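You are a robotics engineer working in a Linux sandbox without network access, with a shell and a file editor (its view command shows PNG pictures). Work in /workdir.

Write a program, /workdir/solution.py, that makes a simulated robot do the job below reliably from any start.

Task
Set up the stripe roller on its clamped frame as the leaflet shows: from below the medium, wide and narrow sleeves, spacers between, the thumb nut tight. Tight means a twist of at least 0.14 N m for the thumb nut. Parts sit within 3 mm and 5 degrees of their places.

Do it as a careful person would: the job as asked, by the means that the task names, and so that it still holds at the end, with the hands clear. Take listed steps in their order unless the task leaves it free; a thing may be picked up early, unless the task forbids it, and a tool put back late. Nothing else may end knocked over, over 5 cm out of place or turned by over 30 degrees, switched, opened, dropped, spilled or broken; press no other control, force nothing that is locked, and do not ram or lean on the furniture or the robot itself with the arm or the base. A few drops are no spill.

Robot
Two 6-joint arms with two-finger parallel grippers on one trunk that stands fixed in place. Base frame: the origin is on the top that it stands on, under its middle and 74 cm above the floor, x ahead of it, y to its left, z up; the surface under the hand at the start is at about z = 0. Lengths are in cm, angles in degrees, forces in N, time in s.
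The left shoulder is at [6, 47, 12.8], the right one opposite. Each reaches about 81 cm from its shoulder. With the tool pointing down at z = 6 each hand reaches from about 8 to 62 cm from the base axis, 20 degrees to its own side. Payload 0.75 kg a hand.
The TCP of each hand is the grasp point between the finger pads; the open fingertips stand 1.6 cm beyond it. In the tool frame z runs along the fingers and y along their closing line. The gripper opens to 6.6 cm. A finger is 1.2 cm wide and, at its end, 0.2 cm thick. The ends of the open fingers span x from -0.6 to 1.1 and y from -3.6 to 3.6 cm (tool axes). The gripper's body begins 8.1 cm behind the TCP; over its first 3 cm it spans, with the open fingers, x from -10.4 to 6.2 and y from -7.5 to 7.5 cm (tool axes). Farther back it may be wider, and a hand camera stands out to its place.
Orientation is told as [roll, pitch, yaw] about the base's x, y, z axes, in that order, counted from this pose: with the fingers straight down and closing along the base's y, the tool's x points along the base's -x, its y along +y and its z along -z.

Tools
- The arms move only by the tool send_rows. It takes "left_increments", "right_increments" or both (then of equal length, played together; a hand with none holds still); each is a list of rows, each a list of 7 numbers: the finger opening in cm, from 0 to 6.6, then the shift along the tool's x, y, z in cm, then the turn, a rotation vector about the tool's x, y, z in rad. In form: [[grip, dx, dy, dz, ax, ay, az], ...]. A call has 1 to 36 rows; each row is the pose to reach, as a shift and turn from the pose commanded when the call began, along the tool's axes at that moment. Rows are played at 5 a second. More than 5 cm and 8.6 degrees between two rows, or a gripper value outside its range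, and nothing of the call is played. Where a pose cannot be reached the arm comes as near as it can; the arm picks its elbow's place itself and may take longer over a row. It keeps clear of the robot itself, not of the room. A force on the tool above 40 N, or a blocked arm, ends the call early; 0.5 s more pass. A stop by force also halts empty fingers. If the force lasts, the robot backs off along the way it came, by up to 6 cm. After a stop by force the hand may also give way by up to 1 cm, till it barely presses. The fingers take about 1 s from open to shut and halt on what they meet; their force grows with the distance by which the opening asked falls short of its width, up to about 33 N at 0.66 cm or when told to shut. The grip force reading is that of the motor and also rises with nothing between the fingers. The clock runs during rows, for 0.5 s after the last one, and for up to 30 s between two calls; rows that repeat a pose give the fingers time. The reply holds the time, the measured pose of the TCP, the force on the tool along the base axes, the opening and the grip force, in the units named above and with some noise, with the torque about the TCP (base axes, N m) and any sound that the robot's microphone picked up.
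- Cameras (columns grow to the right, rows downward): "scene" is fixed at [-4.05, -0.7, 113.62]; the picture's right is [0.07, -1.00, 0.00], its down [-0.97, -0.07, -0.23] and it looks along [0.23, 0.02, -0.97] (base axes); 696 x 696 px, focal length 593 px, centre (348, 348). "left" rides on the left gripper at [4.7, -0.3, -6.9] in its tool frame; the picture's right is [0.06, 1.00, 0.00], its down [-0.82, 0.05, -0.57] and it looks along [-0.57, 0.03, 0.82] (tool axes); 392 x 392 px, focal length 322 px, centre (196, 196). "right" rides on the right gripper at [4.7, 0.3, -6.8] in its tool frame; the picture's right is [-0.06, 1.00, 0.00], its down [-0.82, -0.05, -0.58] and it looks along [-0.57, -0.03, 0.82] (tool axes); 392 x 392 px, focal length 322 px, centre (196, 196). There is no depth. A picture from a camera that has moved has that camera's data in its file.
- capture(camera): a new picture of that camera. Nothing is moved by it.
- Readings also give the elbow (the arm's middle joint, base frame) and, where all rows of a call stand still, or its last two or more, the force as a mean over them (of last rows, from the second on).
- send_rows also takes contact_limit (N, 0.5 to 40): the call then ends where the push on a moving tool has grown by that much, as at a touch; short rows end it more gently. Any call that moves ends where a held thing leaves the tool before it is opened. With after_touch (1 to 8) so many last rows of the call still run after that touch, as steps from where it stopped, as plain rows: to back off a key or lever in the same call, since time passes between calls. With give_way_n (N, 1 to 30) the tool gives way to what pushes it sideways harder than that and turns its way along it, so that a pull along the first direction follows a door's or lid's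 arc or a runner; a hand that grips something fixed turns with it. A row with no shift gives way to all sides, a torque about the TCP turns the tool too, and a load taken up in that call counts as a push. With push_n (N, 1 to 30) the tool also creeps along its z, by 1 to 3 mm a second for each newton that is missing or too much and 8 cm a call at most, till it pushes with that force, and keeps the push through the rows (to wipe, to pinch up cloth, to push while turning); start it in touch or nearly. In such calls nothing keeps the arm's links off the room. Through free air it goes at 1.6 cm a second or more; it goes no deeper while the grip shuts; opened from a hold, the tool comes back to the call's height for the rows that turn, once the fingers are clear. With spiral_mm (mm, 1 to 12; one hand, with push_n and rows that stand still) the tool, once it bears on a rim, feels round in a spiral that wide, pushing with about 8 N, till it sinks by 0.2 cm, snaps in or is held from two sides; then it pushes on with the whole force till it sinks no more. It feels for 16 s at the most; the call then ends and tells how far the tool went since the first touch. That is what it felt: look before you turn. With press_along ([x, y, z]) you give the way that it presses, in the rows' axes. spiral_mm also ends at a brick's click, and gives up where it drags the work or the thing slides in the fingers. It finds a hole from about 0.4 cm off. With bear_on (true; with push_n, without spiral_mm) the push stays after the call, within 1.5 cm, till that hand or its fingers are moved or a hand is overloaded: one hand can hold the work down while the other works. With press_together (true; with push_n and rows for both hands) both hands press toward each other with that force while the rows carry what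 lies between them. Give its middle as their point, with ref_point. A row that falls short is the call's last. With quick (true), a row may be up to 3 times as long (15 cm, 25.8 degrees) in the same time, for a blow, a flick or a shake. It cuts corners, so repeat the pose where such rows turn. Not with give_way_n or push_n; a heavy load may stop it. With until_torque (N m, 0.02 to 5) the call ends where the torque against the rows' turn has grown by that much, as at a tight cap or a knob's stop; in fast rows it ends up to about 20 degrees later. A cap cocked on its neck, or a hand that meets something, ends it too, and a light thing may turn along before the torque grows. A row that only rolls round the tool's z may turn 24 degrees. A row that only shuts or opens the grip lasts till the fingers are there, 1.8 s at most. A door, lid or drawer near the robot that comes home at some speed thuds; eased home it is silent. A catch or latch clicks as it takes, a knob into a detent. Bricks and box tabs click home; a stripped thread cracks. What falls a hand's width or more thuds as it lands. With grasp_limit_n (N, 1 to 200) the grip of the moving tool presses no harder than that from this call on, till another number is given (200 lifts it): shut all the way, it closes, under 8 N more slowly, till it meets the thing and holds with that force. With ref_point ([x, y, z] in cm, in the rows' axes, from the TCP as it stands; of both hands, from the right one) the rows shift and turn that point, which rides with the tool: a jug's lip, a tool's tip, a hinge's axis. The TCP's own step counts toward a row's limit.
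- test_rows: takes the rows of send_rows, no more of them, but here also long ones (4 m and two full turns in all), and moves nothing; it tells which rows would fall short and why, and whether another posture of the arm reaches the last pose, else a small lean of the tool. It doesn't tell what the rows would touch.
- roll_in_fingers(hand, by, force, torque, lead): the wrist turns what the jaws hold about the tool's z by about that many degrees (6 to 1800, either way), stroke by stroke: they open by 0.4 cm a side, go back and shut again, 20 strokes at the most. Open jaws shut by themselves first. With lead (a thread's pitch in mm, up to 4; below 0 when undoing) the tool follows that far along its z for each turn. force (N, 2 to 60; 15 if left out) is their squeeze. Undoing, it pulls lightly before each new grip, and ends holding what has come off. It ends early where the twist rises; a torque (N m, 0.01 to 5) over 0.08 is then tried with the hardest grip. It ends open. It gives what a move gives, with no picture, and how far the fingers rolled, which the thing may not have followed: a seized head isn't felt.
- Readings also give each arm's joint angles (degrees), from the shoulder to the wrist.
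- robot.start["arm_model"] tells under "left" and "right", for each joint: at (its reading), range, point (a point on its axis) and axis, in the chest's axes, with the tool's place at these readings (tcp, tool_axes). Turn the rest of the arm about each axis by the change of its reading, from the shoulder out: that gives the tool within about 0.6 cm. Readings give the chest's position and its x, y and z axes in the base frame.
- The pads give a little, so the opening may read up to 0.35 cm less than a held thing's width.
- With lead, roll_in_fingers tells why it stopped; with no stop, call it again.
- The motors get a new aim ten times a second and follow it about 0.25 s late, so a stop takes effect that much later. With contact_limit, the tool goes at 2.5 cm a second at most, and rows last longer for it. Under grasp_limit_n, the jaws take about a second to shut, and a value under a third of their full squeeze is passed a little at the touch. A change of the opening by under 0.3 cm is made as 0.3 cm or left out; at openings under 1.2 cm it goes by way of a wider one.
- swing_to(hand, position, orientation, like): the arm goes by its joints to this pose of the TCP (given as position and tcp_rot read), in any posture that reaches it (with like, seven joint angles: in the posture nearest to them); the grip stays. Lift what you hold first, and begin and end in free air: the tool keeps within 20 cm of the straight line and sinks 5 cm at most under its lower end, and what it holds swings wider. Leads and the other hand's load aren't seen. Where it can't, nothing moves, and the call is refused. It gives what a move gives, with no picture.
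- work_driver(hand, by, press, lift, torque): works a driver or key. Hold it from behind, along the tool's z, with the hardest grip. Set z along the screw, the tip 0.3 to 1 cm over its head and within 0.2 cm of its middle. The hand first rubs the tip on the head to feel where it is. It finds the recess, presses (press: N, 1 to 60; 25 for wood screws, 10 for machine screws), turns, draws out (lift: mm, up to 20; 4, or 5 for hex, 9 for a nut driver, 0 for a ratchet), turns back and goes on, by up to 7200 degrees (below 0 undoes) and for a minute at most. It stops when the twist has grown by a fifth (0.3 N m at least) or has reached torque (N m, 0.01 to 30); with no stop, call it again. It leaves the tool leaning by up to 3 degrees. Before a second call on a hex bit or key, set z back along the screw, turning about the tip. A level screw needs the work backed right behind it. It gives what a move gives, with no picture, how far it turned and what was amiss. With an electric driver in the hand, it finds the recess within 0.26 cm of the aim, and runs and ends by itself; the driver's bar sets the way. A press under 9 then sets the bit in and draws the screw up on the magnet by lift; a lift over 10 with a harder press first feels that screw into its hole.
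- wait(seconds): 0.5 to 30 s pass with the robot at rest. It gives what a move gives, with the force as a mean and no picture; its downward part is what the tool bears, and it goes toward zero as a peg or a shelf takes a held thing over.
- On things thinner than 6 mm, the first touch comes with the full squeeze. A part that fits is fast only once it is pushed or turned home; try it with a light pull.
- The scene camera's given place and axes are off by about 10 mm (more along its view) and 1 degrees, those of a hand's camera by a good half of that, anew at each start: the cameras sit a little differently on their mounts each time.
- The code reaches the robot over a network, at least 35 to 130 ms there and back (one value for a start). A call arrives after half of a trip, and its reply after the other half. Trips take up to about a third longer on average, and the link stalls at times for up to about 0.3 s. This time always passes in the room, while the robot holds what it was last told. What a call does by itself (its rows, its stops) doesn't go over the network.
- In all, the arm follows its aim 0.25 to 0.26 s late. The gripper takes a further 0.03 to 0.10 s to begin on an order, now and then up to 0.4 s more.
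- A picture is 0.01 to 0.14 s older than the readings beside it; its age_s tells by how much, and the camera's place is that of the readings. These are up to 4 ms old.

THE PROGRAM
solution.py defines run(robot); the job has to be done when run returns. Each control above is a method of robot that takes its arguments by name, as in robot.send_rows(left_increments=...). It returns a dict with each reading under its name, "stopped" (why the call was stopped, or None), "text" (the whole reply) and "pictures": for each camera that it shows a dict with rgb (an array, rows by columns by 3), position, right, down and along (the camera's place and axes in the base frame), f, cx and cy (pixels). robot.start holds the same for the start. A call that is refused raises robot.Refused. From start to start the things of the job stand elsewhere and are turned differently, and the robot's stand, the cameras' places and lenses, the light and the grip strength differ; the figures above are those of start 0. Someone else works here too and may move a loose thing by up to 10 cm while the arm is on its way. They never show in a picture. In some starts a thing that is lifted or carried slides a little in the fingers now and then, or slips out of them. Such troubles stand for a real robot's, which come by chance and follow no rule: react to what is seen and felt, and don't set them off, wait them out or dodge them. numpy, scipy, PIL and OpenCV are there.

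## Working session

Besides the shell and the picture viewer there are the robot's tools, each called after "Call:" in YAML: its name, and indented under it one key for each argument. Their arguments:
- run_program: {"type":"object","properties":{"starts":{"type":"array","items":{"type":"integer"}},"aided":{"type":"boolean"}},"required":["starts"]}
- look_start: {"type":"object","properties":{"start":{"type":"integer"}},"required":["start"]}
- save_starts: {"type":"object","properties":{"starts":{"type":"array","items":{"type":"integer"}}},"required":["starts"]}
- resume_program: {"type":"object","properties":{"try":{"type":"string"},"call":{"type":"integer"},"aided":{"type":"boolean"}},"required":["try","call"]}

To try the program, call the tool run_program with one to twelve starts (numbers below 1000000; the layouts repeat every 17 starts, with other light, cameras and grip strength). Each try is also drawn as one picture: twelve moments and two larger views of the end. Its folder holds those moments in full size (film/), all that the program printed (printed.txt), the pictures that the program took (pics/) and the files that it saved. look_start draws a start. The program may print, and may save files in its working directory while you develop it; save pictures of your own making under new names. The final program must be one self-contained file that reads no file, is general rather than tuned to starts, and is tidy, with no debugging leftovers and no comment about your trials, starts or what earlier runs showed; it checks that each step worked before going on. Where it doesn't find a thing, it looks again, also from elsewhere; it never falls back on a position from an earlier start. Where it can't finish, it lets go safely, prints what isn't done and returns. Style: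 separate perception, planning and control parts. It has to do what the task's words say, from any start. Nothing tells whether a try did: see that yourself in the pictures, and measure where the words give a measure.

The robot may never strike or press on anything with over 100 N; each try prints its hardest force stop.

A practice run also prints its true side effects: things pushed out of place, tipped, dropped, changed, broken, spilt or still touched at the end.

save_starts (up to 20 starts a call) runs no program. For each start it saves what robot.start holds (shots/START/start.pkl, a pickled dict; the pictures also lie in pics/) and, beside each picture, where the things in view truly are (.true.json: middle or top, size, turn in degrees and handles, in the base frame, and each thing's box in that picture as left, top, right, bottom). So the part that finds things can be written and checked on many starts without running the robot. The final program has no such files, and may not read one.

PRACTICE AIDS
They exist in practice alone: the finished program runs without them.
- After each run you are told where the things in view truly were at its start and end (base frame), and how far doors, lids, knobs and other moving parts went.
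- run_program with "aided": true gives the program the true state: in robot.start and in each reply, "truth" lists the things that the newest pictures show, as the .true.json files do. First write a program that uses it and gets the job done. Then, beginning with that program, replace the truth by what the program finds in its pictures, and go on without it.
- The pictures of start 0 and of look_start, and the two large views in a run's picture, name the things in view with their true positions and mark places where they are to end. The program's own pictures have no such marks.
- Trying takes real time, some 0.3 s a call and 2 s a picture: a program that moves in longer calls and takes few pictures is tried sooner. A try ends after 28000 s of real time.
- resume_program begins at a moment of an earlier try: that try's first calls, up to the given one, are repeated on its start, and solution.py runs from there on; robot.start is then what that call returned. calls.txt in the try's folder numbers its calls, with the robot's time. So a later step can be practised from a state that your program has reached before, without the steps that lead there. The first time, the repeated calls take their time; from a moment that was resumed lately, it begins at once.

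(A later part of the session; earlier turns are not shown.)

View /workdir/dev/s.png

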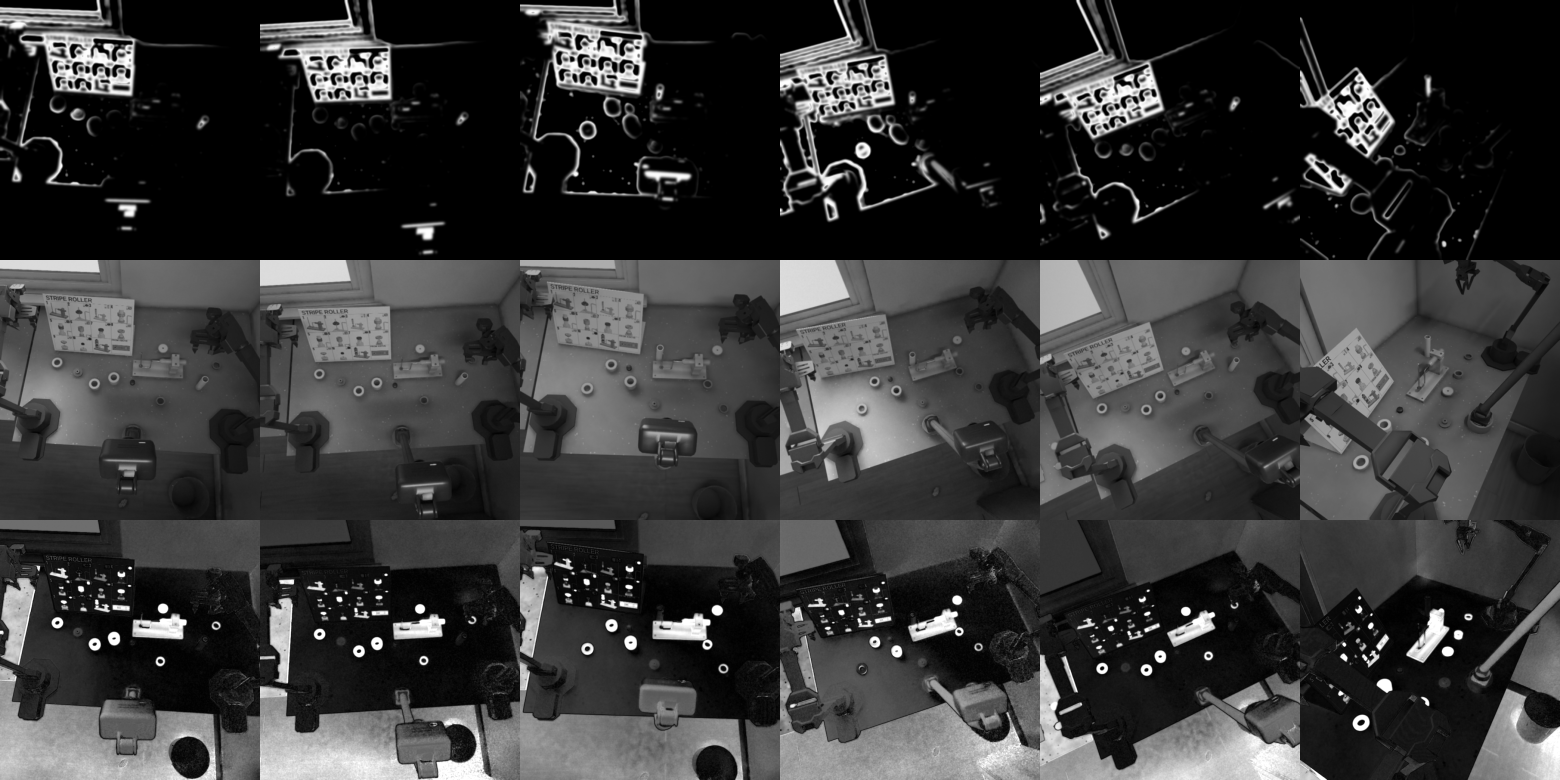

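```bash
cd /workdir/dev; ls; wc -l src/*; cat src/40_survey*
```

```text
__pycache__
a.txt
b.txt
base0.py
build.py
cal1.py
cal2.py
cal3.py
cal4.py
cal5.py
cams0.pkl
col.py
crop.py
dbg.py
dims.py
e.py
ed.py
ex1.py
ex2.py
ex3.py
fit0.py
fit1.py
fm.py
fs.py
leaf.png
lf.py
lg
lint.py
load.py
m0.png
m1.png
m1.py
m2.py
m3.py
m4.py
m5.py
m6.py
mont.py
mounts.pkl
n1.py
n2.py
r1.py
r2.py
r3.py
resume.py
s.png
s1.png
sc.py
sheet.py
sol.py
src
src_024
src_029
st.py
sv.py
sw.py
t1.py
t10.py
t2.py
t3.py
t4.py
t5.py
t6.py
t7.py
t8.py
t9.py
viz.py
zoom.py
   114 src/10_geometry.py
   122 src/20_things.py
   417 src/30_vision.py
   208 src/40_survey.py
   512 src/50_planning.py
   233 src/60_arm.py
   576 src/70_job.py
  2182 total
# ======================================================================== perception: the table

TABLE = ((-10.0, -56.0), (68.0, 56.0))


class TableMap:
    """A view redrawn from straight above, on level planes over the table."""

    def __init__(self, view, step):
        self.view, self.step = view, step
        x, y = (np.arange(low, high, step) for low, high in zip(*TABLE))
        self.points = np.dstack([*np.meshgrid(x, y, indexing="ij"), np.zeros((len(x), len(y)))])
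        self._pixels = {}

    def level(self, image, height):
        if height not in self._pixels:
            self._pixels[height] = self.view.project(self.points + height * UP)
        return lookup(image, self._pixels[height])

    def offsets(self, reach):
        steps = np.arange(-int(reach / self.step), int(reach / self.step) + 1) * self.step
        return np.dstack([*np.meshgrid(steps, steps, indexing="ij"), np.zeros((len(steps),) * 2)])

    def share(self, colour, height, region):
        """How much of a region round each place has the colour."""
        suits = self.level(self.view.colour(colour) * self.view.clear, height)
        return cv2.filter2D(suits, -1, np.float32(region / region.sum()))

    def circle(self, radius, height):
        """How much of a circle round each place lies on edges."""
        edges = edge_directions(self.level(self.view.channels, height))
        edges *= self.level(self.view.clear, height)[..., None]
        x, y, _ = np.moveaxis(self.offsets(radius + 0.5), 2, 0)
        band, angle = np.exp(-((np.hypot(x, y) - radius) / self.step) ** 2), 2 * np.arctan2(x, y)
        return sum(cv2.filter2D(edges[..., k], -1, np.float32(band * wave(angle) / band.sum()))
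                   for k, wave in enumerate((np.cos, np.sin)))

    def peaks(self, score, count, apart):
        places = []
        for _ in range(count):
            places.append(self.points.reshape(-1, 3)[score.argmax()])
            score = np.where(np.linalg.norm(self.points - places[-1], axis=2) < apart, -9, score)
        return places


def likely_places(table, part, count):
    """Places on the table where the upper faces of an upright part may show."""
    distance = np.linalg.norm(table.offsets(part.radius + 1), axis=2)
    rims, faces = [], []
    for (outer, height), (inner, other) in zip(part.section, np.roll(part.section, -1, 0)):
        if abs(height - other) < 1e-6 and outer > inner:
            rims += [table.circle(r, height) for r in (outer + 0.1, inner - 0.1) if r > 0.5]
            faces.append(table.share(part.colour, height, (distance <= outer) & (distance >= inner)))
    score = np.mean(rims, 0) + np.mean(faces, 0) * (0.3 if part.colour == "grey" else 0.7)
    if part.colour == "black":
        score -= 0.7 * table.share("black", 0.0, abs(distance - part.radius - 0.8) < 0.2)
    return table.peaks(score, count, 2.5)


def cylinder_hull(pose, radius, low, high):
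    rim = radius * np.array([heading(a) for a in np.arange(12) * np.pi / 6])
    return pose.place(np.vstack([rim + low * UP, rim + high * UP]))


def part_hull(part, pose):
    return cylinder_hull(pose, part.radius, 0, part.height)


def is_good(fit, part):
    """Whether a fit shows the part. The grey cap has the table's colour and only faint edges."""
    least_support, least_colour = {"grey": (0.4, 0.6), "white": (0.55, 0.15), "black": (0.5, 0.45)}.get(
        part.colour, (0.4, 0.4))
    return bool(fit) and fit.support > least_support and fit.colour > least_colour


def is_clear(fit):
    """Whether a fit from close by, where sheen and shade change the colours, shows its shape."""
    return bool(fit) and fit.support > (0.45 if fit.colour > 0.1 else 0.7)


def fit_standing(view, part, place, spread=0.4):
    fit = fit_shape(view, part_shape(part), Guess(Pose(place), (spread, spread, 0.2), 1 * DEG), count=2, budget=1500)
    return fit if is_good(fit, part) else None


def find_parts(view, parts):
    """Fits of those of the parts that stand upright in the view."""
    found = {}
    for colour in ("yellow", "orange", "blue", "green", "white", "black", "grey"):
        alike = [part for part in parts if part.colour == colour]
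        if not alike:
            continue
        table = TableMap(view, 0.2)
        places = likely_places(table, alike[0], 4)
        tops = [place + alike[0].height * UP for place in places]
        fits = [[fit_standing(view, part, view.on_level(view.project(top), part.height) * [1, 1, 0]) for top in tops]
                for part in alike]
        scores = [[fit.score if fit else 0 for fit in row] for row in fits]
        for i, k in zip(*linear_sum_assignment(scores, maximize=True)):
            if fits[i][k]:
                found[alike[i]] = fits[i][k]
                view = view.without([part_hull(alike[i], fits[i][k].pose)], 1)
    return found


def resting(part, place, axis):
    """The pose of a part with its axis along a direction, its middle over a place and its lowest point as high."""
    radii, heights = (part.section - [0, part.height / 2]).T
    rise = (radii * np.hypot(*axis[:2]) - heights * axis[2]).max()
    return Pose(place + rise * UP - part.height / 2 * axis, turn_onto(UP, axis))


def brought_to_rest(part, pose, eye, frame):
    """A part's pose moved along the line of sight till the part lies on the table, or on the frame's board."""
    middle = pose.place(part.height / 2 * UP)
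    sight, rise = middle - eye, resting(part, 0 * UP, pose.axis).place(part.height / 2 * UP)[2]
    on_table, on_board = (sight * (level + rise - middle[2]) / sight[2] for level in (0, BOARD[1][2]))
    downhill = unit(pose.axis * [1, 1, 0]) * (part.radius * abs(pose.axis[2]) - part.height / 2) * np.sign(pose.axis[2])
    lowest = middle + on_board + (downhill if 0.1 < abs(pose.axis[2]) < 0.98 else 0)
    low, high = np.array(BOARD)[:, :2]
    is_on_board = ((low < frame.local(lowest)[:2]) & (frame.local(lowest)[:2] < high)).all()
    return pose.shifted(on_board if is_on_board else on_table)


def find_stray(view, part, frame):
    """The best fit of a part that may rest any way up, or None."""
    table, middle = TableMap(view, 0.3), part.height / 2 * UP
    offsets = table.offsets(part.height / 2 + part.radius + 2)

    def blob(axis):
        along, across, _ = np.abs(np.moveaxis(offsets @ about_z(np.arctan2(axis[1], axis[0])), 2, 0))
        length = part.height / 2 * np.hypot(*axis[:2]) + part.radius * abs(axis[2])
        outside = np.maximum(along - length, across - part.radius)
        level = resting(part, 0 * UP, axis).place(middle)[2]
        inner, outer = (table.share(part.colour, level, region) for region in (outside < 0, abs(outside - 1.3) < 0.4))
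        return table.peaks(inner - outer, 1, 0)[0]

    def fit_at(place, axis, tilt):
        pose = brought_to_rest(part, resting(part, place, axis), view.pose.p, frame)
        return fit_shape(view, part_shape(part), Guess(pose, 0.5, tilt, pivot=middle), count=2, budget=4000)

    leans = {90: 24} if part is TUBE else {25: 6, 50: 10, 90: 16, 135: 10, 179.9: 1}
    axes = [about_z(2 * np.pi * k / n) @ about_y(lean * DEG) @ UP for lean, n in leans.items() for k in range(n)]
    rings = likely_places(table, part, 3)
    standing = [fit_at(place, UP, 2.5 * DEG) for place in rings]
    fallen = [fit_at(rings[0] if part.colour == "grey" else blob(axis), axis, 6 * DEG)
              for axis in axes if not part.is_reversible or axis @ [0, 0.01, 1] > -1e-9]
    rated = [(fit.score + bonus, fit) for fits, bonus in ((standing, 0.04), (fallen, 0)) for fit in fits
             if is_good(fit, part) and fit.seen > 0.6]
    fit = max(rated, key=lambda pair: pair[0], default=(0, None))[1]
    return fit and replace(fit, pose=brought_to_rest(part, fit.pose, view.pose.p, frame))


def find_on_rod(view, part, roller, pose):
    """The best fit of a part on the rod of a roller at a pose: on its seat, above it, or caught askew. Or None."""
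    middle = part.height / 2 * UP
    guesses = [Guess(pose @ Pose((part.seat + 0.4) * UP), (0.1, 0.1, 0.33), 1 * DEG)]
    for height in np.arange(part.entry + 0.3, part.seat, -1.8):
        guesses.append(Guess(pose @ Pose(height * UP), 0.4, 6 * DEG))
    for side in map(heading, np.arange(8 if part.entry == TUBE_TOP else 0) * np.pi / 4):
        askew = Pose(TUBE_TOP * UP + 0.6 * side + 0.3 * middle, turn(28 * DEG * np.cross(UP, side)))
        guesses.append(Guess(pose @ askew @ Pose(-middle), 0.4, 5 * DEG, pivot=middle))
    fits = [fit_shape(view, part_shape(part), guess, [(roller, pose)], budget=10000) for guess in guesses]
    fit = max(filter(None, fits), key=lambda fit: fit.score + 0.05 * (fit is fits[0]), default=None)
    if not is_clear(fit) or fit.support < 0.55 or fit.seen < 0.5:
        return None
    *aside, height = pose.local(fit.pose.p)
    return fit if height > part.seat - SEATED and np.hypot(*aside) < 1.3 else None


def find_frame(view):
    """Pose of the frame, or None."""
    table, best = TableMap(view, 0.5), (-1, None)
    offsets = table.offsets(26)
    for yaw in np.arange(0, 360, 6) * DEG:
        own = offsets @ about_z(yaw)

        def over(box, rim=0.0):
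            return ((own[..., :2] > np.array(box[0][:2]) - rim) & (own[..., :2] < np.array(box[1][:2]) + rim)).all(2)

        score = (table.share("wood", BOARD[1][2], over(BOARD)) + 0.7 * table.share("red", HANDLE[1][2] - 1, over(HANDLE))
                 - table.share("wood", BOARD[1][2], over(BOARD, 2.5) & ~over(BOARD, 0.5)))
        best = max(best, (score.max(), Pose(table.peaks(score, 1, 0)[0], about_z(yaw))), key=lambda pair: pair[0])
    guess = Guess(best[1], (0.8, 1.0, 0.2), 0.5 * DEG, 3 * DEG, (0, -9, 0))
    fit = fit_shape(view, roller_shape([]), guess)
    return upright(fit.pose) if fit and fit.support > 0.4 and fit.colour > 0.4 else None


def find_leaflet(view):
    """Pose of the leaflet, whose page faces the robot, or None."""
    page, best = leaflet_page(), (0.2, None)
    inside = spread(page, 7)
    outside = np.array([a + (b - a) * s for a, b in loop(page + 2 * unit(page - page.mean(0)) * [1.6, 1, 1.6])
                        for s in np.arange(8) / 8])
    places = TableMap(view, 1.5).points.reshape(-1, 1, 3)
    printed = view.colour("print") * view.clear
    for yaw in np.arange(-40, 41, 5) * DEG:
        def share(points):
            uv = view.project(places + points @ about_z(yaw).T)
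            return lookup(printed, uv).sum(1) / np.maximum(lookup(view.clear, uv).sum(1), 0.7 * len(points))

        score = share(inside) - share(outside)
        best = max(best, (score.max(), Pose(places[score.argmax(), 0], about_z(yaw))), key=lambda pair: pair[0])
    shape = Shape(lines=loop(page), patches=[(inside, "print")])
    fit = best[1] and fit_shape(view, shape, Guess(best[1], (1.2, 1.2, 0.3), 0.7 * DEG, 3 * DEG))
    return fit.pose if fit else None
```

```bash
cd /workdir/dev; cat src/10_* src/20_* src/30_*
```

```text
"""Set up the stripe roller on its clamped frame.

The scene camera finds the parts. One hand picks each of them, guided by its own
camera, and threads it on while the other hand's camera watches from the side.
Lengths are in cm and angles in radians, unless a name says otherwise.
"""
from contextlib import suppress
from dataclasses import dataclass, field, replace
from functools import cached_property, lru_cache
from itertools import product

import cv2
import numpy as np
from scipy.optimize import linear_sum_assignment
from scipy.spatial.transform import Rotation

# ======================================================================== geometry

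UP = np.array([0.0, 0.0, 1.0])
DEG = np.pi / 180
FINGERS_DOWN = np.diag([-1.0, 1.0, -1.0])


def unit(v):
    return v / np.maximum(np.linalg.norm(v, axis=-1, keepdims=True), 1e-12)


def turn(rotvec):
    return Rotation.from_rotvec(rotvec).as_matrix()


def turn_vector(matrix):
    return Rotation.from_matrix(matrix).as_rotvec()


def turn_onto(a, b):
    """The smallest rotation that takes direction a to direction b."""
    normal = np.cross(a, b)
    return turn(unit(normal) * np.arctan2(np.linalg.norm(normal), a @ b))


def angle_between(a, b):
    return float(np.arctan2(np.linalg.norm(np.cross(a, b)), a @ b))


def about_y(angle):
    return np.array([[np.cos(angle), 0, np.sin(angle)], [0, 1, 0], [-np.sin(angle), 0, np.cos(angle)]])


def about_z(angle):
    return np.array([[np.cos(angle), -np.sin(angle), 0], [np.sin(angle), np.cos(angle), 0], [0, 0, 1]])


def heading(azimuth):
    return np.array([np.cos(azimuth), np.sin(azimuth), 0.0])


def tool_axes(azimuth, tilt):
    """Fingers leaning from straight down towards the azimuth, closing level."""
    return about_z(azimuth) @ about_y(-tilt) @ FINGERS_DOWN


def box_corners(low, high):
    return np.array(list(product(*zip(low, high))), float)


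class Pose:
    """A rigid placement: origin p and axes R (columns)."""

    def __init__(self, p=(0, 0, 0), R=None):
        self.p = np.array(p, float)
        self.R = np.eye(3) if R is None else R

    @property
    def axis(self):
        return self.R[:, 2]

    def __matmul__(self, other):
        return Pose(self.place(other.p), self.R @ other.R)

    def inverse(self):
        return Pose(-self.p @ self.R, self.R.T)

    def place(self, points):
        return np.asarray(points, float) @ self.R.T + self.p

    def local(self, points):
        return (np.asarray(points, float) - self.p) @ self.R

    def shifted(self, shift):
        return Pose(self.p + shift, self.R)

    def turned(self, rotation, centre):
        return Pose(centre + rotation @ (self.p - centre), rotation @ self.R)

    def towards(self, other, share):
        spin = turn(share * turn_vector(other.R @ self.R.T))
        return Pose(self.p + share * (other.p - self.p), spin @ self.R)


def is_upright(pose):
    return pose.axis[2] == 1


def stands(pose):
    """Whether a pose is exactly one of standing on the table."""
    return is_upright(pose) and pose.p[2] == 0


def upright(pose, height=0.0):
    """The pose set upright by a turn about the point at some height on its axis."""
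    return pose.turned(turn_onto(pose.axis, UP), pose.place(height * UP))


# ======================================================================== the things

def chamfered(*corners):
    """Section of a turned body from (radius, height, chamfer) corners, anticlockwise."""
    points = np.array(corners, float)
    section = []
    for i, (r, h, cut) in enumerate(points):
        here = np.array([r, h])
        ends = (points[i - 1, :2], points[(i + 1) % len(points), :2])
        section += [here + cut * unit(end - here) for end in ends] if cut else [here]
    return np.array(section)


def ring(bore, radius, height, inner_cut, outer_cut):
    return chamfered((bore, 0, inner_cut), (radius, 0, outer_cut),
                     (radius, height, outer_cut), (bore, height, inner_cut))


@dataclass(frozen=True, eq=False)
class Part:
    """A turned part. Its origin is the middle of the face that is lowest on the roller."""
    name: str
    colour: str
    section: np.ndarray
    seat: float            # height of its origin on the finished roller
    entry: float           # height at which it meets what it has to fit
    grip_width: float
    grip_height: float     # height of the fingertips' middle over its origin

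    @property
    def radius(self):
        return self.section[:, 0].max()

    @property
    def height(self):
        return self.section[:, 1].max()

    @property
    def is_reversible(self):
        """Whether it is the same either way up."""
        return self.section[:, 0].min() > 1

    @property
    def opening(self):
        return min(OPEN, self.grip_width + 2.2)

    @property
    def release(self):
        return min(OPEN, self.grip_width + 1.2)


WASHER_TOP, ROD_TIP, ROD_RADIUS = 4.27, 18.9, 0.3
FLANGE, BOSS, TUBE_LENGTH = 0.9, 1.2, 12.0
TUBE_FOOT = WASHER_TOP + FLANGE
TUBE_TOP = TUBE_FOOT + TUBE_LENGTH

CAP_SECTION = chamfered((0.34, 0, 0.13), (2.45, 0, 0.1), (2.45, FLANGE, 0.1), (1.15, FLANGE, 0),
                        (1.15, FLANGE + BOSS, 0.2), (0.34, FLANGE + BOSS, 0.13))
UPPER_CAP_SECTION = (CAP_SECTION * [1, -1] + [0, FLANGE + BOSS])[::-1]


def sleeve(name, height, seat):
    return Part(name, "yellow", ring(1.55, 2.75, height, 0.14, 0.17), seat, TUBE_TOP, 5.5,
                max(0.7, height / 2 - 0.6))


def spacer(name, colour, height, seat):
    return Part(name, colour, ring(1.55, 2.05, height, 0.14, 0.08), seat, TUBE_TOP, 4.1,
                max(0.7, height / 2 - 0.4))


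GREY_CAP = Part("grey end cap", "grey", CAP_SECTION, WASHER_TOP, ROD_TIP, 2.3, 1.55)
TUBE = Part("core tube", "white", ring(1.18, 1.5, TUBE_LENGTH, 0.11, 0.08),
            TUBE_FOOT, TUBE_FOOT + BOSS, 3.0, 8.6)
MEDIUM = sleeve("medium sleeve", 2.5, TUBE_FOOT)
BLUE = spacer("blue spacer", "blue", 2.4, MEDIUM.seat + MEDIUM.height)
WIDE = sleeve("wide sleeve", 4.2, BLUE.seat + BLUE.height)
GREEN = spacer("green spacer", "green", 1.4, WIDE.seat + WIDE.height)
NARROW = sleeve("narrow sleeve", 1.4, GREEN.seat + GREEN.height)
ORANGE_CAP = Part("orange end cap", "orange", UPPER_CAP_SECTION, TUBE_TOP - BOSS, ROD_TIP, 4.9, 1.5)
NUT = Part("thumb nut", "black", chamfered((0, 0, 0), (1.365, 0, 0), (1.325, 1.3, 0), (0, 1.3, 0)),
           TUBE_TOP + FLANGE, ROD_TIP, 2.7, 0.5)
LEAFLET_ORDER = (GREY_CAP, TUBE, MEDIUM, BLUE, WIDE, GREEN, NARROW, ORANGE_CAP, NUT)
SEATED = 0.6    # a part that misses its seat stands higher than that

# The frame: origin on the table under the rod, handle along -y. Boxes are (low, high).
ROD_SECTION = chamfered((0, WASHER_TOP, 0), (ROD_RADIUS, WASHER_TOP, 0),
                        (ROD_RADIUS, ROD_TIP, 0.07), (0, ROD_TIP, 0))
WASHER_SECTION = ring(0, 0.9, 0.15, 0, 0) + [0, WASHER_TOP - 0.15]
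BOARD = ((-4.5, -22.0, 0.0), (4.5, 4.0, 1.6))
POST = ((-3.0, -18.0, 1.6), (3.0, -14.5, 13.3))
HANDLE = ((-1.4, -21.4, 9.75), (1.4, -8.8, 12.55))
WIRES = (((-0.3, -5.3, 2.0), (0.3, -4.7, 11.45)), ((-0.3, -9.0, 10.85), (0.3, -4.7, 11.45)),
         ((-0.3, -5.0, 2.0), (0.3, 0.3, 2.9)))

# The leaflet is a tent: origin at the middle of its front foot, x towards its back.
LEAFLET_HALF_WIDTH, LEAFLET_DEPTH, LEAFLET_RIDGE = 21.0, 19.3, (14.5, 26.5)

# The robot: cylinders are (radius, low, high). The arms keep within ROOM in x and y.
TRUNK_FOOT, LINK_RADIUS = (5.2, 0, 3), 4.0
ARM_FOOT = ((10.8, 0, 2), (9.6, 2, 13), (7.5, 13, 18))
FOOT_KEEP_OUT = ((10.8, 0, 13), (9.5, 13, 18))
ROOM = np.array([[-30.0, -62.5], [63.0, 75.0]])

# The hand, in tool axes.
OPEN = 6.6
FINGERTIP = np.array([0.34, 0.0, 1.6])
HAND_BOXES = (((-2.5, -7.5, -11.3), (3.5, 7.5, -8.1)),        # rail
              ((3.5, -1.2, -11.3), (6.2, 1.2, -7.5)),         # camera
              ((-10.4, -2.3, -14.5), (-3.0, 2.3, -10.0)),     # block on the far side
              ((-2.8, -2.8, -23.0), (2.8, 2.8, -11.3)))       # wrist


def finger_slice(side, width, back):
    """Near-inner, far-inner, far-outer and near-outer corner of a finger, `back` behind its tip."""
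    near, far = 0.84 + 0.19 * back, -0.16 - 0.367 * back
    inner = width / 2 + 0.1 * back
    outer = width / 2 + 0.134 + min(0.47 * back, 2.0 + 0.04 * back)
    return np.array([[x, side * y, FINGERTIP[2] - back]
                     for x, y in ((near, inner), (far, inner), (far, outer), (near, outer))])


# ======================================================================== perception: pictures

# hue, hue tolerance (degrees) and least saturation after white balance
HUES = {"yellow": (57, 17, 0.4), "orange": (25, 9, 0.62), "blue": (220, 20, 0.3),
        "green": (133, 30, 0.25), "red": (2, 9, 0.45), "wood": (33, 8, 0.33)}


def ramp(x, low, high):
    return np.clip((x - low) / (high - low), 0, 1)


def lookup(image, uv):
    """Bilinear samples of an image at points of any leading shape; zero outside it."""
    flat = uv.reshape(len(uv), -1, 2).astype(np.float32)
    return cv2.remap(image, flat, None, cv2.INTER_LINEAR).reshape(uv.shape[:-1] + image.shape[2:])


def edge_directions(channels):
    """Edge direction as a doubled angle, of length near 1 on a clear edge."""
    gx = cv2.Sobel(channels, cv2.CV_32F, 1, 0) / 8
    gy = cv2.Sobel(channels, cv2.CV_32F, 0, 1) / 8
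    xx, xy, yy = (gx * gx).sum(2), (gx * gy).sum(2), (gy * gy).sum(2)
    return np.dstack([xx - yy, 2 * xy]) / (xx + yy + 0.04)[..., None]


def camera_pose(picture):
    left, _, right = np.linalg.svd(np.column_stack([picture[k] for k in ("right", "down", "along")]))
    return Pose(picture["position"], left @ right)


class View:
    """A picture, its camera's pose, and the pixels that something in front makes useless."""

    def __init__(self, picture, pose=None):
        self.rgb = np.asarray(picture["rgb"], np.float32)
        self.pose = pose or camera_pose(picture)
        self.f = picture["f"]
        self.centre = np.array([picture["cx"], picture["cy"]]) - 0.5
        self.clear = np.zeros(self.rgb.shape[:2], np.float32)
        self.clear[3:-3, 3:-3] = 1
        self._colours = {}

    def project(self, points):
        q = self.pose.local(points)
        return self.f * q[..., :2] / np.maximum(q[..., 2:], 0.5) + self.centre

    def on_level(self, uv, height):
        """Where the rays through pixels meet a level plane."""
        uv = np.asarray(uv, float)
        rays = np.concatenate([(uv - self.centre) / self.f, np.ones_like(uv[..., :1])], -1) @ self.pose.R.T
        return self.pose.p + rays * (height - self.pose.p[2]) / np.minimum(rays[..., 2:], -1e-3)

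    def without(self, hulls, margin=2):
        """The same view with the outlines of some convex bodies (corner lists) masked."""
        other = object.__new__(View)
        other.__dict__.update(self.__dict__, clear=self.clear.copy())
        for corners in hulls:
            corners = corners[self.pose.local(corners)[:, 2] > 0.5]
            if len(corners) > 2:
                outline = cv2.convexHull(np.round(self.project(corners)).astype(np.int32))
                cv2.fillConvexPoly(other.clear, outline, 0)
                cv2.polylines(other.clear, [outline], True, 0, 2 * margin + 1)
        return other

    @cached_property
    def channels(self):
        """Brightness and two colour differences, on a scale with even noise."""
        r, g, b = np.moveaxis(np.sqrt(self.rgb + 8), 2, 0)
        return cv2.GaussianBlur(np.dstack([(r + g + b) / 3, 0.8 * (r - g), 0.8 * b - 0.4 * (r + g)]),
                                (0, 0), 0.7)

    @cached_property
    def edges(self):
        return edge_directions(self.channels)

    @cached_property
    def hsv(self):
        """Hue, saturation and value, with the commonest dull colour as grey of value 1."""
        smooth = cv2.GaussianBlur(self.rgb, (0, 0), 0.9) + 2
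        value = smooth.max(2)
        dull = (smooth.min(2) > 0.68 * value) & (value > 50) & (value < 235)
        if dull.sum() < 100:
            dull[:] = True
        cast = np.median(smooth[dull] / smooth[dull].mean(1, keepdims=True), 0)
        return cv2.cvtColor((smooth / cast / np.median(value[dull])).astype(np.float32), cv2.COLOR_RGB2HSV)

    def colour(self, name):
        """How well each pixel suits a colour, from 0 to 1."""
        if name not in self._colours:
            hue, saturation, value = np.moveaxis(self.hsv, 2, 0)
            dull = 1 - ramp(saturation, 0.25, 0.4)
            if name in HUES:
                middle, tolerance, least = HUES[name]
                off = np.abs((hue - middle + 180) % 360 - 180)
                suits = (1 - ramp(off, tolerance - 3, tolerance + 3)) * ramp(saturation, least - 0.1, least + 0.05)
            elif name == "black":
                suits = (1 - ramp(value, 0.55, 1.0)) * (1 - ramp(saturation, 0.4, 0.55))
            elif name == "white":
                suits = dull * ramp(value, 0.45, 1.3)
            elif name == "print":
                busy = cv2.GaussianBlur(np.linalg.norm(self.edges, axis=2), (0, 0), 4)
                suits = ramp(busy, 0.15, 0.4) * cv2.GaussianBlur(dull * ramp(value, 0.9, 1.3), (0, 0), 3)
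            else:
                suits = dull * ramp(value, 0.15, 0.4)
            self._colours[name] = suits.astype(np.float32)
        return self._colours[name]


# ======================================================================== perception: shapes

class Shape:
    """Turned bodies on one axis, boxes, and loose straight edges, in their own frame."""

    def __init__(self, bodies=(), boxes=(), lines=(), patches=()):
        self.bodies = bodies      # (section, colour or None)
        self.boxes = boxes        # only hide things
        self.lines = lines        # (start, end)
        self.patches = patches    # (points, colour)

    def hides(self, eye, points):
        """Which points the shape hides from the eye."""
        ray = points - eye
        ray = np.where(np.abs(ray) < 1e-9, 1e-9, ray)
        reach = 1 - 0.06 / np.linalg.norm(ray, axis=1)
        hidden = np.zeros(len(points), bool)
        for low, high in self.boxes:
            t = (np.array([low, high])[:, None] - eye) / ray
            enter, leave = t.min(0).max(1), t.max(0).min(1)
            hidden |= (enter < np.minimum(leave, reach - 0.01)) & (leave > 0)
        if not self.bodies:
            return hidden
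        faces = np.vstack([np.hstack([s, np.roll(s, -1, 0)]) for s, _ in self.bodies])
        flat = np.abs(faces[:, 1] - faces[:, 3]) < 1e-6
        a, b, c, rise = (ray[:, :2] ** 2).sum(1), ray[:, :2] @ eye[:2], eye[:2] @ eye[:2], ray[:, 2]
        r0, h0, r1, _ = faces[flat].T[..., None]
        t = (h0 - eye[2]) / rise
        r = np.sqrt(np.maximum(a * t * t + 2 * b * t + c, 0))
        hidden |= ((t > 0) & (t < reach) & ((r - r0) * (r - r1) < 0)).any(0)
        r0, h0, r1, h1 = faces[~flat].T[..., None]
        slope = (r1 - r0) / (h1 - h0)
        at_eye = r0 + slope * (eye[2] - h0)
        a, b, c = a - (slope * rise) ** 2 + 1e-9, b - at_eye * slope * rise, c - at_eye ** 2
        root = np.sqrt(np.maximum(b * b - a * c, 0))
        for t in ((-b - root) / a, (-b + root) / a):
            h = eye[2] + t * rise
            hidden |= ((root > 0) & (t > 0) & (t < reach) & ((h - h0) * (h - h1) < 0)).any(0)
        return hidden

    def outline(self, eye, f):
        """Visible edge points about 3 px apart: rows of place, direction and weight."""
        rows = []

        def add_line(start, end):
            seen = f * angle_between(start - eye, end - eye)
            count = int(np.clip(seen / 3, 1, 80))
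            share = (np.arange(count)[:, None] + 0.5) / count
            rows.append(np.hstack([start + share * (end - start), np.tile([*unit(end - start), 1], (count, 1))]))

        for start, end in self.lines:
            add_line(np.array(start, float), np.array(end, float))
        facing, away = np.arctan2(eye[1], eye[0]), np.hypot(eye[0], eye[1])
        for section, _ in self.bodies:
            step = np.roll(section, -1, 0) - section
            normal = unit(np.column_stack([step[:, 1], -step[:, 0]]))
            for i, (r, h) in enumerate(section):
                if r <= 0:
                    continue
                count = int(np.clip(2 * r * f / np.hypot(away, eye[2] - h), 12, 120))
                angle = np.arange(count) * 2 * np.pi / count
                to_eye = np.column_stack([away * np.cos(angle) - r, np.full(count, eye[2] - h)])
                before, after = to_eye @ normal[i - 1] > 0, to_eye @ normal[i] > 0
                at_wall = min(abs(normal[i - 1, 1]), abs(normal[i, 1])) < 0.1
                weight = np.where(before != after, 1.0, 0.4 * (before & at_wall))
                cos, sin, zero = np.cos(angle + facing), np.sin(angle + facing), np.zeros(count)
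                rows.append(np.column_stack([r * cos, r * sin, zero + h, -sin, cos, zero, weight])[weight > 0])
                if normal[i, 0] > 0.99 and away > r:
                    for side in (-1, 1):
                        foot = r * heading(facing + side * np.arccos(r / away)) + h * UP
                        add_line(foot, foot + step[i, 1] * UP)
        rows = np.vstack(rows)
        return rows[~self.hides(eye, rows[:, :3])]

    def surface(self, eye):
        """Visible points on the faces, by colour."""
        found = list(self.patches)
        around = np.array([heading(a) for a in np.arange(16) * np.pi / 8])
        for section, colour in self.bodies:
            spots = [a + (b - a) * (k + 0.5) / n for a, b in zip(section, np.roll(section, -1, 0))
                     for n in [int(np.linalg.norm(b - a) / 1.5 + 0.85)] for k in range(n)]
            if colour:
                found.append((np.vstack([r * around + h * UP for r, h in spots if r > 0]), colour))
        return [(points[~self.hides(eye, points)], colour) for points, colour in found]


def loop(corners):
    return list(zip(corners, np.roll(corners, -1, 0)))


def top_of(box):
    return box_corners(*box)[[1, 3, 7, 5]]


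def spread(corners, count=5):
    """Points inside a parallelogram."""
    shares = (np.arange(count) + 0.5) / count
    return np.array([corners[0] + u * (corners[1] - corners[0]) + v * (corners[3] - corners[0])
                     for u, v in product(shares, shares)])


def part_shape(part):
    return Shape([(part.section, part.colour)])


def roller_shape(fitted):
    """The frame with the parts that are on its rod."""
    bodies = [(ROD_SECTION, None), (WASHER_SECTION, None)]
    bodies += [(part.section + [0, part.seat], part.colour) for part in fitted]
    handle = np.array([[0, y, HANDLE[1][2] + 0.02] for y in (-10.5, -11.5, -12.5, -13.5, -19.0, -20.0)])
    return Shape(bodies, (POST, HANDLE), loop(top_of(BOARD)) + loop(top_of(POST)),
                 [(spread(top_of(BOARD)), "wood"), (spread(top_of(POST), 3), "wood"), (handle, "red")])


def stack_shape(fitted):
    """The parts on the rod without it: until the upper cap is on they may lean a little."""
    return Shape([(part.section + [0, part.seat], part.colour) for part in fitted])


def leaflet_page():
    (back, high), half = LEAFLET_RIDGE, LEAFLET_HALF_WIDTH
    return np.array([[0, -half, 0], [0, half, 0], [back, half, high], [back, -half, high]], float)


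def fingers_shape(width):
    """The edges of both fingers that their own camera sees."""
    lines = []
    for side in (-1, 1):
        tip, near, far = (finger_slice(side, width, back) for back in (0, 2.3, 5.5))
        lines += [(tip[0], tip[1]), (tip[1], far[1]), (tip[3], near[3]), (tip[0], near[0])]
    return Shape(lines=lines)


def finger_hulls(tool, width):
    return [tool.place(np.vstack([finger_slice(side, width, back) for back in (0, 2, 4.5, 6, 7.5)]))
            for side in (-1, 1)]


# ======================================================================== perception: fitting

@dataclass
class Guess:
    """Where a shape may be: spreads of shift and turn along its own axes, about a pivot."""
    pose: Pose
    shift: tuple
    tilt: float
    spin: float = 0.0
    pivot: tuple = (0, 0, 0)

    @property
    def spreads(self):
        return np.maximum([*np.broadcast_to(self.shift, 3), self.tilt, self.tilt, self.spin], 1e-5)

    def moved(self, x):
        rotation, pivot = turn(x[3:]), np.array(self.pivot, float)
        return self.pose @ Pose(x[:3] + pivot - rotation @ pivot, rotation)


@dataclass
class Fit:
    pose: Pose
    covariance: np.ndarray   # of the pivot's shift and of the turn, in base axes
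    pivot: np.ndarray
    support: float           # share of the visible outline that lies on an edge
    colour: float            # how well the faces have their colour
    seen: float              # share of the outline that is in view
    score: float

    def covariance_at(self, point):
        """Covariance of the shift at another point of the shape, and of the turn."""
        carry = np.eye(6)
        carry[:3, 3:] = np.cross(point - self.pivot, np.eye(3))
        return carry @ self.covariance @ carry.T


def traced(view, shape, pose, pivot, screens):
    """The outline in the picture: own points, weights, pixels, normals, and how a move shifts them."""
    rows = shape.outline(pose.local(view.pose.p), view.f)
    points = pose.place(rows[:, :3])
    keep = view.pose.local(points)[:, 2] > 1
    for other, where in screens:
        keep &= ~other.hides(where.local(view.pose.p), where.local(points))
    rows, points = rows[keep], points[keep]
    uv = view.project(points)
    along = unit(view.project(points + 0.01 * rows[:, 3:6] @ pose.R.T) - uv)
    normal = np.column_stack([-along[:, 1], along[:, 0]])
    depth = view.pose.local(points)[:, 2:]
    pull = np.hstack([normal * view.f, -((uv - view.centre) * normal).sum(1, keepdims=True)]) / depth
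    pull = pull @ view.pose.R.T @ pose.R
    return rows[:, :3], rows[:, 6], uv, normal, np.hstack([pull, np.cross(rows[:, :3] - pivot, pull)])


def nearest_edges(view, uv, normal, span):
    """Offset along each normal to the most fitting edge, and that edge's strength."""
    offsets = np.arange(-span - 1, span + 1.25, 0.5)
    across = np.column_stack([normal[:, 1], -normal[:, 0]])
    centres = uv[:, None] + offsets[:, None] * normal[:, None]
    limit = np.array(view.clear.shape[::-1]) - 1
    values = sum(lookup(view.channels, np.clip(centres + k * across[:, None], 0, limit)) for k in (-1, 0, 1)) / 3
    slope = np.linalg.norm(values[:, 2:] - values[:, :-2], axis=2)
    before, here, after, offsets = slope[:, :-2], slope[:, 1:-1], slope[:, 2:], offsets[2:-2]
    peaks = here * (here >= before) * (here > after)
    best = np.arange(len(uv)), (np.sqrt(peaks) * np.exp(-0.5 * (offsets / span) ** 2)).argmax(1)
    bend = np.minimum(before[best] - 2 * here[best] + after[best], -1e-6)
    return offsets[best[1]] + 0.5 * np.clip(0.5 * (before[best] - after[best]) / bend, -1, 1), peaks[best]


def candidates(view, shape, guess, screens, count, budget):
    """Best moves from a grid over the guess's spread, and the grid's step in pixels."""
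    points, weight, uv, normal, jacobian = traced(view, shape, guess.pose, guess.pivot, screens)
    near = np.flatnonzero((np.abs(uv - view.centre) < view.centre + 30).all(1))
    if len(near) < 8:
        return [], 0
    near = near[np.linspace(0, len(near) - 1, min(len(near), 150)).astype(int)]
    points, weight, normal = points[near], weight[near], normal[near]
    scaled = jacobian[near] * guess.spreads
    power, modes = np.linalg.eigh(scaled.T @ scaled / len(near))
    sizes, step = np.sqrt(np.maximum(power, 1e-9)), 1.5
    while np.prod(2 * np.floor(2.6 * sizes / step) + 1) > budget:
        step *= 1.1
    axes = [np.arange(-n, n + 1) * step / size for size in sizes for n in [int(2.6 * size / step)]]
    grid = np.stack(np.meshgrid(*axes), -1).reshape(-1, 6)
    grid = grid[(grid ** 2).sum(1) < 9]
    moves = grid @ modes.T * guess.spreads
    edges = cv2.GaussianBlur(view.edges * view.clear[..., None], (0, 0), 0.6 * step)
    wanted = np.column_stack([normal[:, 0] ** 2 - normal[:, 1] ** 2, 2 * normal[:, 0] * normal[:, 1]])
    wanted *= weight[:, None] / weight.sum() * max(1.0, 0.5 * step)
    faces = [face for face in shape.surface(guess.pose.local(view.pose.p)) if len(face[0])]
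    to_camera, pivot = view.pose.inverse() @ guess.pose, np.array(guess.pivot, float)
    scores = -0.004 * (grid ** 2).sum(1)
    for start in range(0, len(grid), 4000):
        chunk = slice(start, start + 4000)
        spins = (to_camera.R @ turn(moves[chunk, 3:])).astype(np.float32)
        origins = to_camera.place(moves[chunk, :3] + pivot).astype(np.float32)

        def pixels(own):
            q = (own - pivot).astype(np.float32) @ spins.transpose(0, 2, 1) + origins[:, None]
            return q[..., :2] / np.maximum(q[..., 2:], 0.5) * np.float32(view.f) + view.centre.astype(np.float32)

        scores[chunk] += lookup(edges, pixels(points)).reshape(len(spins), -1) @ wanted.ravel()
        for own, colour in faces:
            suits = lookup(view.colour(colour) * view.clear, pixels(own[::len(own) // 30 + 1]))
            scores[chunk] += 0.4 * suits.mean(1) / len(faces)
    best = []
    for _ in range(count):
        k = scores.argmax()
        if np.isfinite(scores[k]):
            best.append(moves[k])
            scores[np.linalg.norm((grid - grid[k]) * sizes, axis=1) < 1.8 * step] = -np.inf
    return best, step


def refine(view, shape, guess, x, span, screens):
    """Pull the outline onto the picture's edges, starting from move x."""
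    prior = np.diag(guess.spreads ** -2.0)
    spans = [s for s in (12, 9, 7, 5, 4, 3, 2.5) if s <= span] + [2, 2, 1.5, 1.5]
    for span in spans:
        pose = guess.moved(x)
        _, weight, uv, normal, jacobian = traced(view, shape, pose, guess.pivot, screens)
        clear = lookup(view.clear, uv) > 0.99 if len(uv) else np.zeros(0, bool)
        if clear.sum() < 8:
            return None
        seen = weight[clear].sum() / weight.sum()
        weight, jacobian = weight[clear], jacobian[clear]
        offset, strength = nearest_edges(view, uv[clear], normal[clear], span)
        sure = ramp(strength, 0.06, 0.25)
        trust = weight * sure * min(1.0, 60 / weight.sum()) / 0.35 ** 2
        change = np.zeros(6)
        for _ in range(5):
            miss = offset - jacobian @ change
            robust = trust / (1 + (miss / (0.28 * span)) ** 2)
            information = jacobian.T @ (jacobian * robust[:, None]) + prior
            change += np.linalg.solve(information, jacobian.T @ (robust * miss) - prior @ (x + change))
        x = x + change
    pose = guess.moved(x)
    support = float(weight @ (sure * np.exp(-(miss / 1.0) ** 2)) / weight.sum())
    suits = []
    for own, colour in shape.surface(pose.local(view.pose.p)):
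        uv = view.project(pose.place(own))
        if len(uv):
            suits += list(lookup(view.colour(colour), uv)[lookup(view.clear, uv) > 0.99])
    colour = float(np.mean(suits)) if suits else 0.5
    to_base = np.kron(np.eye(2), pose.R)
    score = (support + 0.4 * colour) * min(1.0, seen / 0.5) ** 0.25 - 0.004 * x @ prior @ x
    return Fit(pose, to_base @ np.linalg.inv(information) @ to_base.T, pose.place(guess.pivot),
               support, colour, seen, score)


def fit_shape(view, shape, guess, screens=(), count=4, budget=40000):
    """The best fit of a shape near a guess, or None. Screens are (shape, pose) in front of it."""
    moves, step = candidates(view, shape, guess, screens, count, budget)
    fits = [refine(view, shape, guess, x, 1.5 * step + 1, screens) for x in moves]
    return max(filter(None, fits), key=lambda fit: fit.score, default=None)


def fit_with_care(view, shape, guess, screens=()):
    """The same, but a weak fit is bettered by a finer search and by searches round what that finds."""
    best = fit_shape(view, shape, guess, screens)
    for count in range(4):
        if not best or best.support > 0.75:
            break
        fit = fit_shape(view, shape, guess, screens, count=12, budget=150000)
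        if fit and fit.score > best.score + 0.02:
            best = fit
        elif count or np.max(guess.shift) < 0.8:
            break
        guess = replace(guess, pose=best.pose, shift=np.minimum(guess.shift, 0.8))
    return best
```

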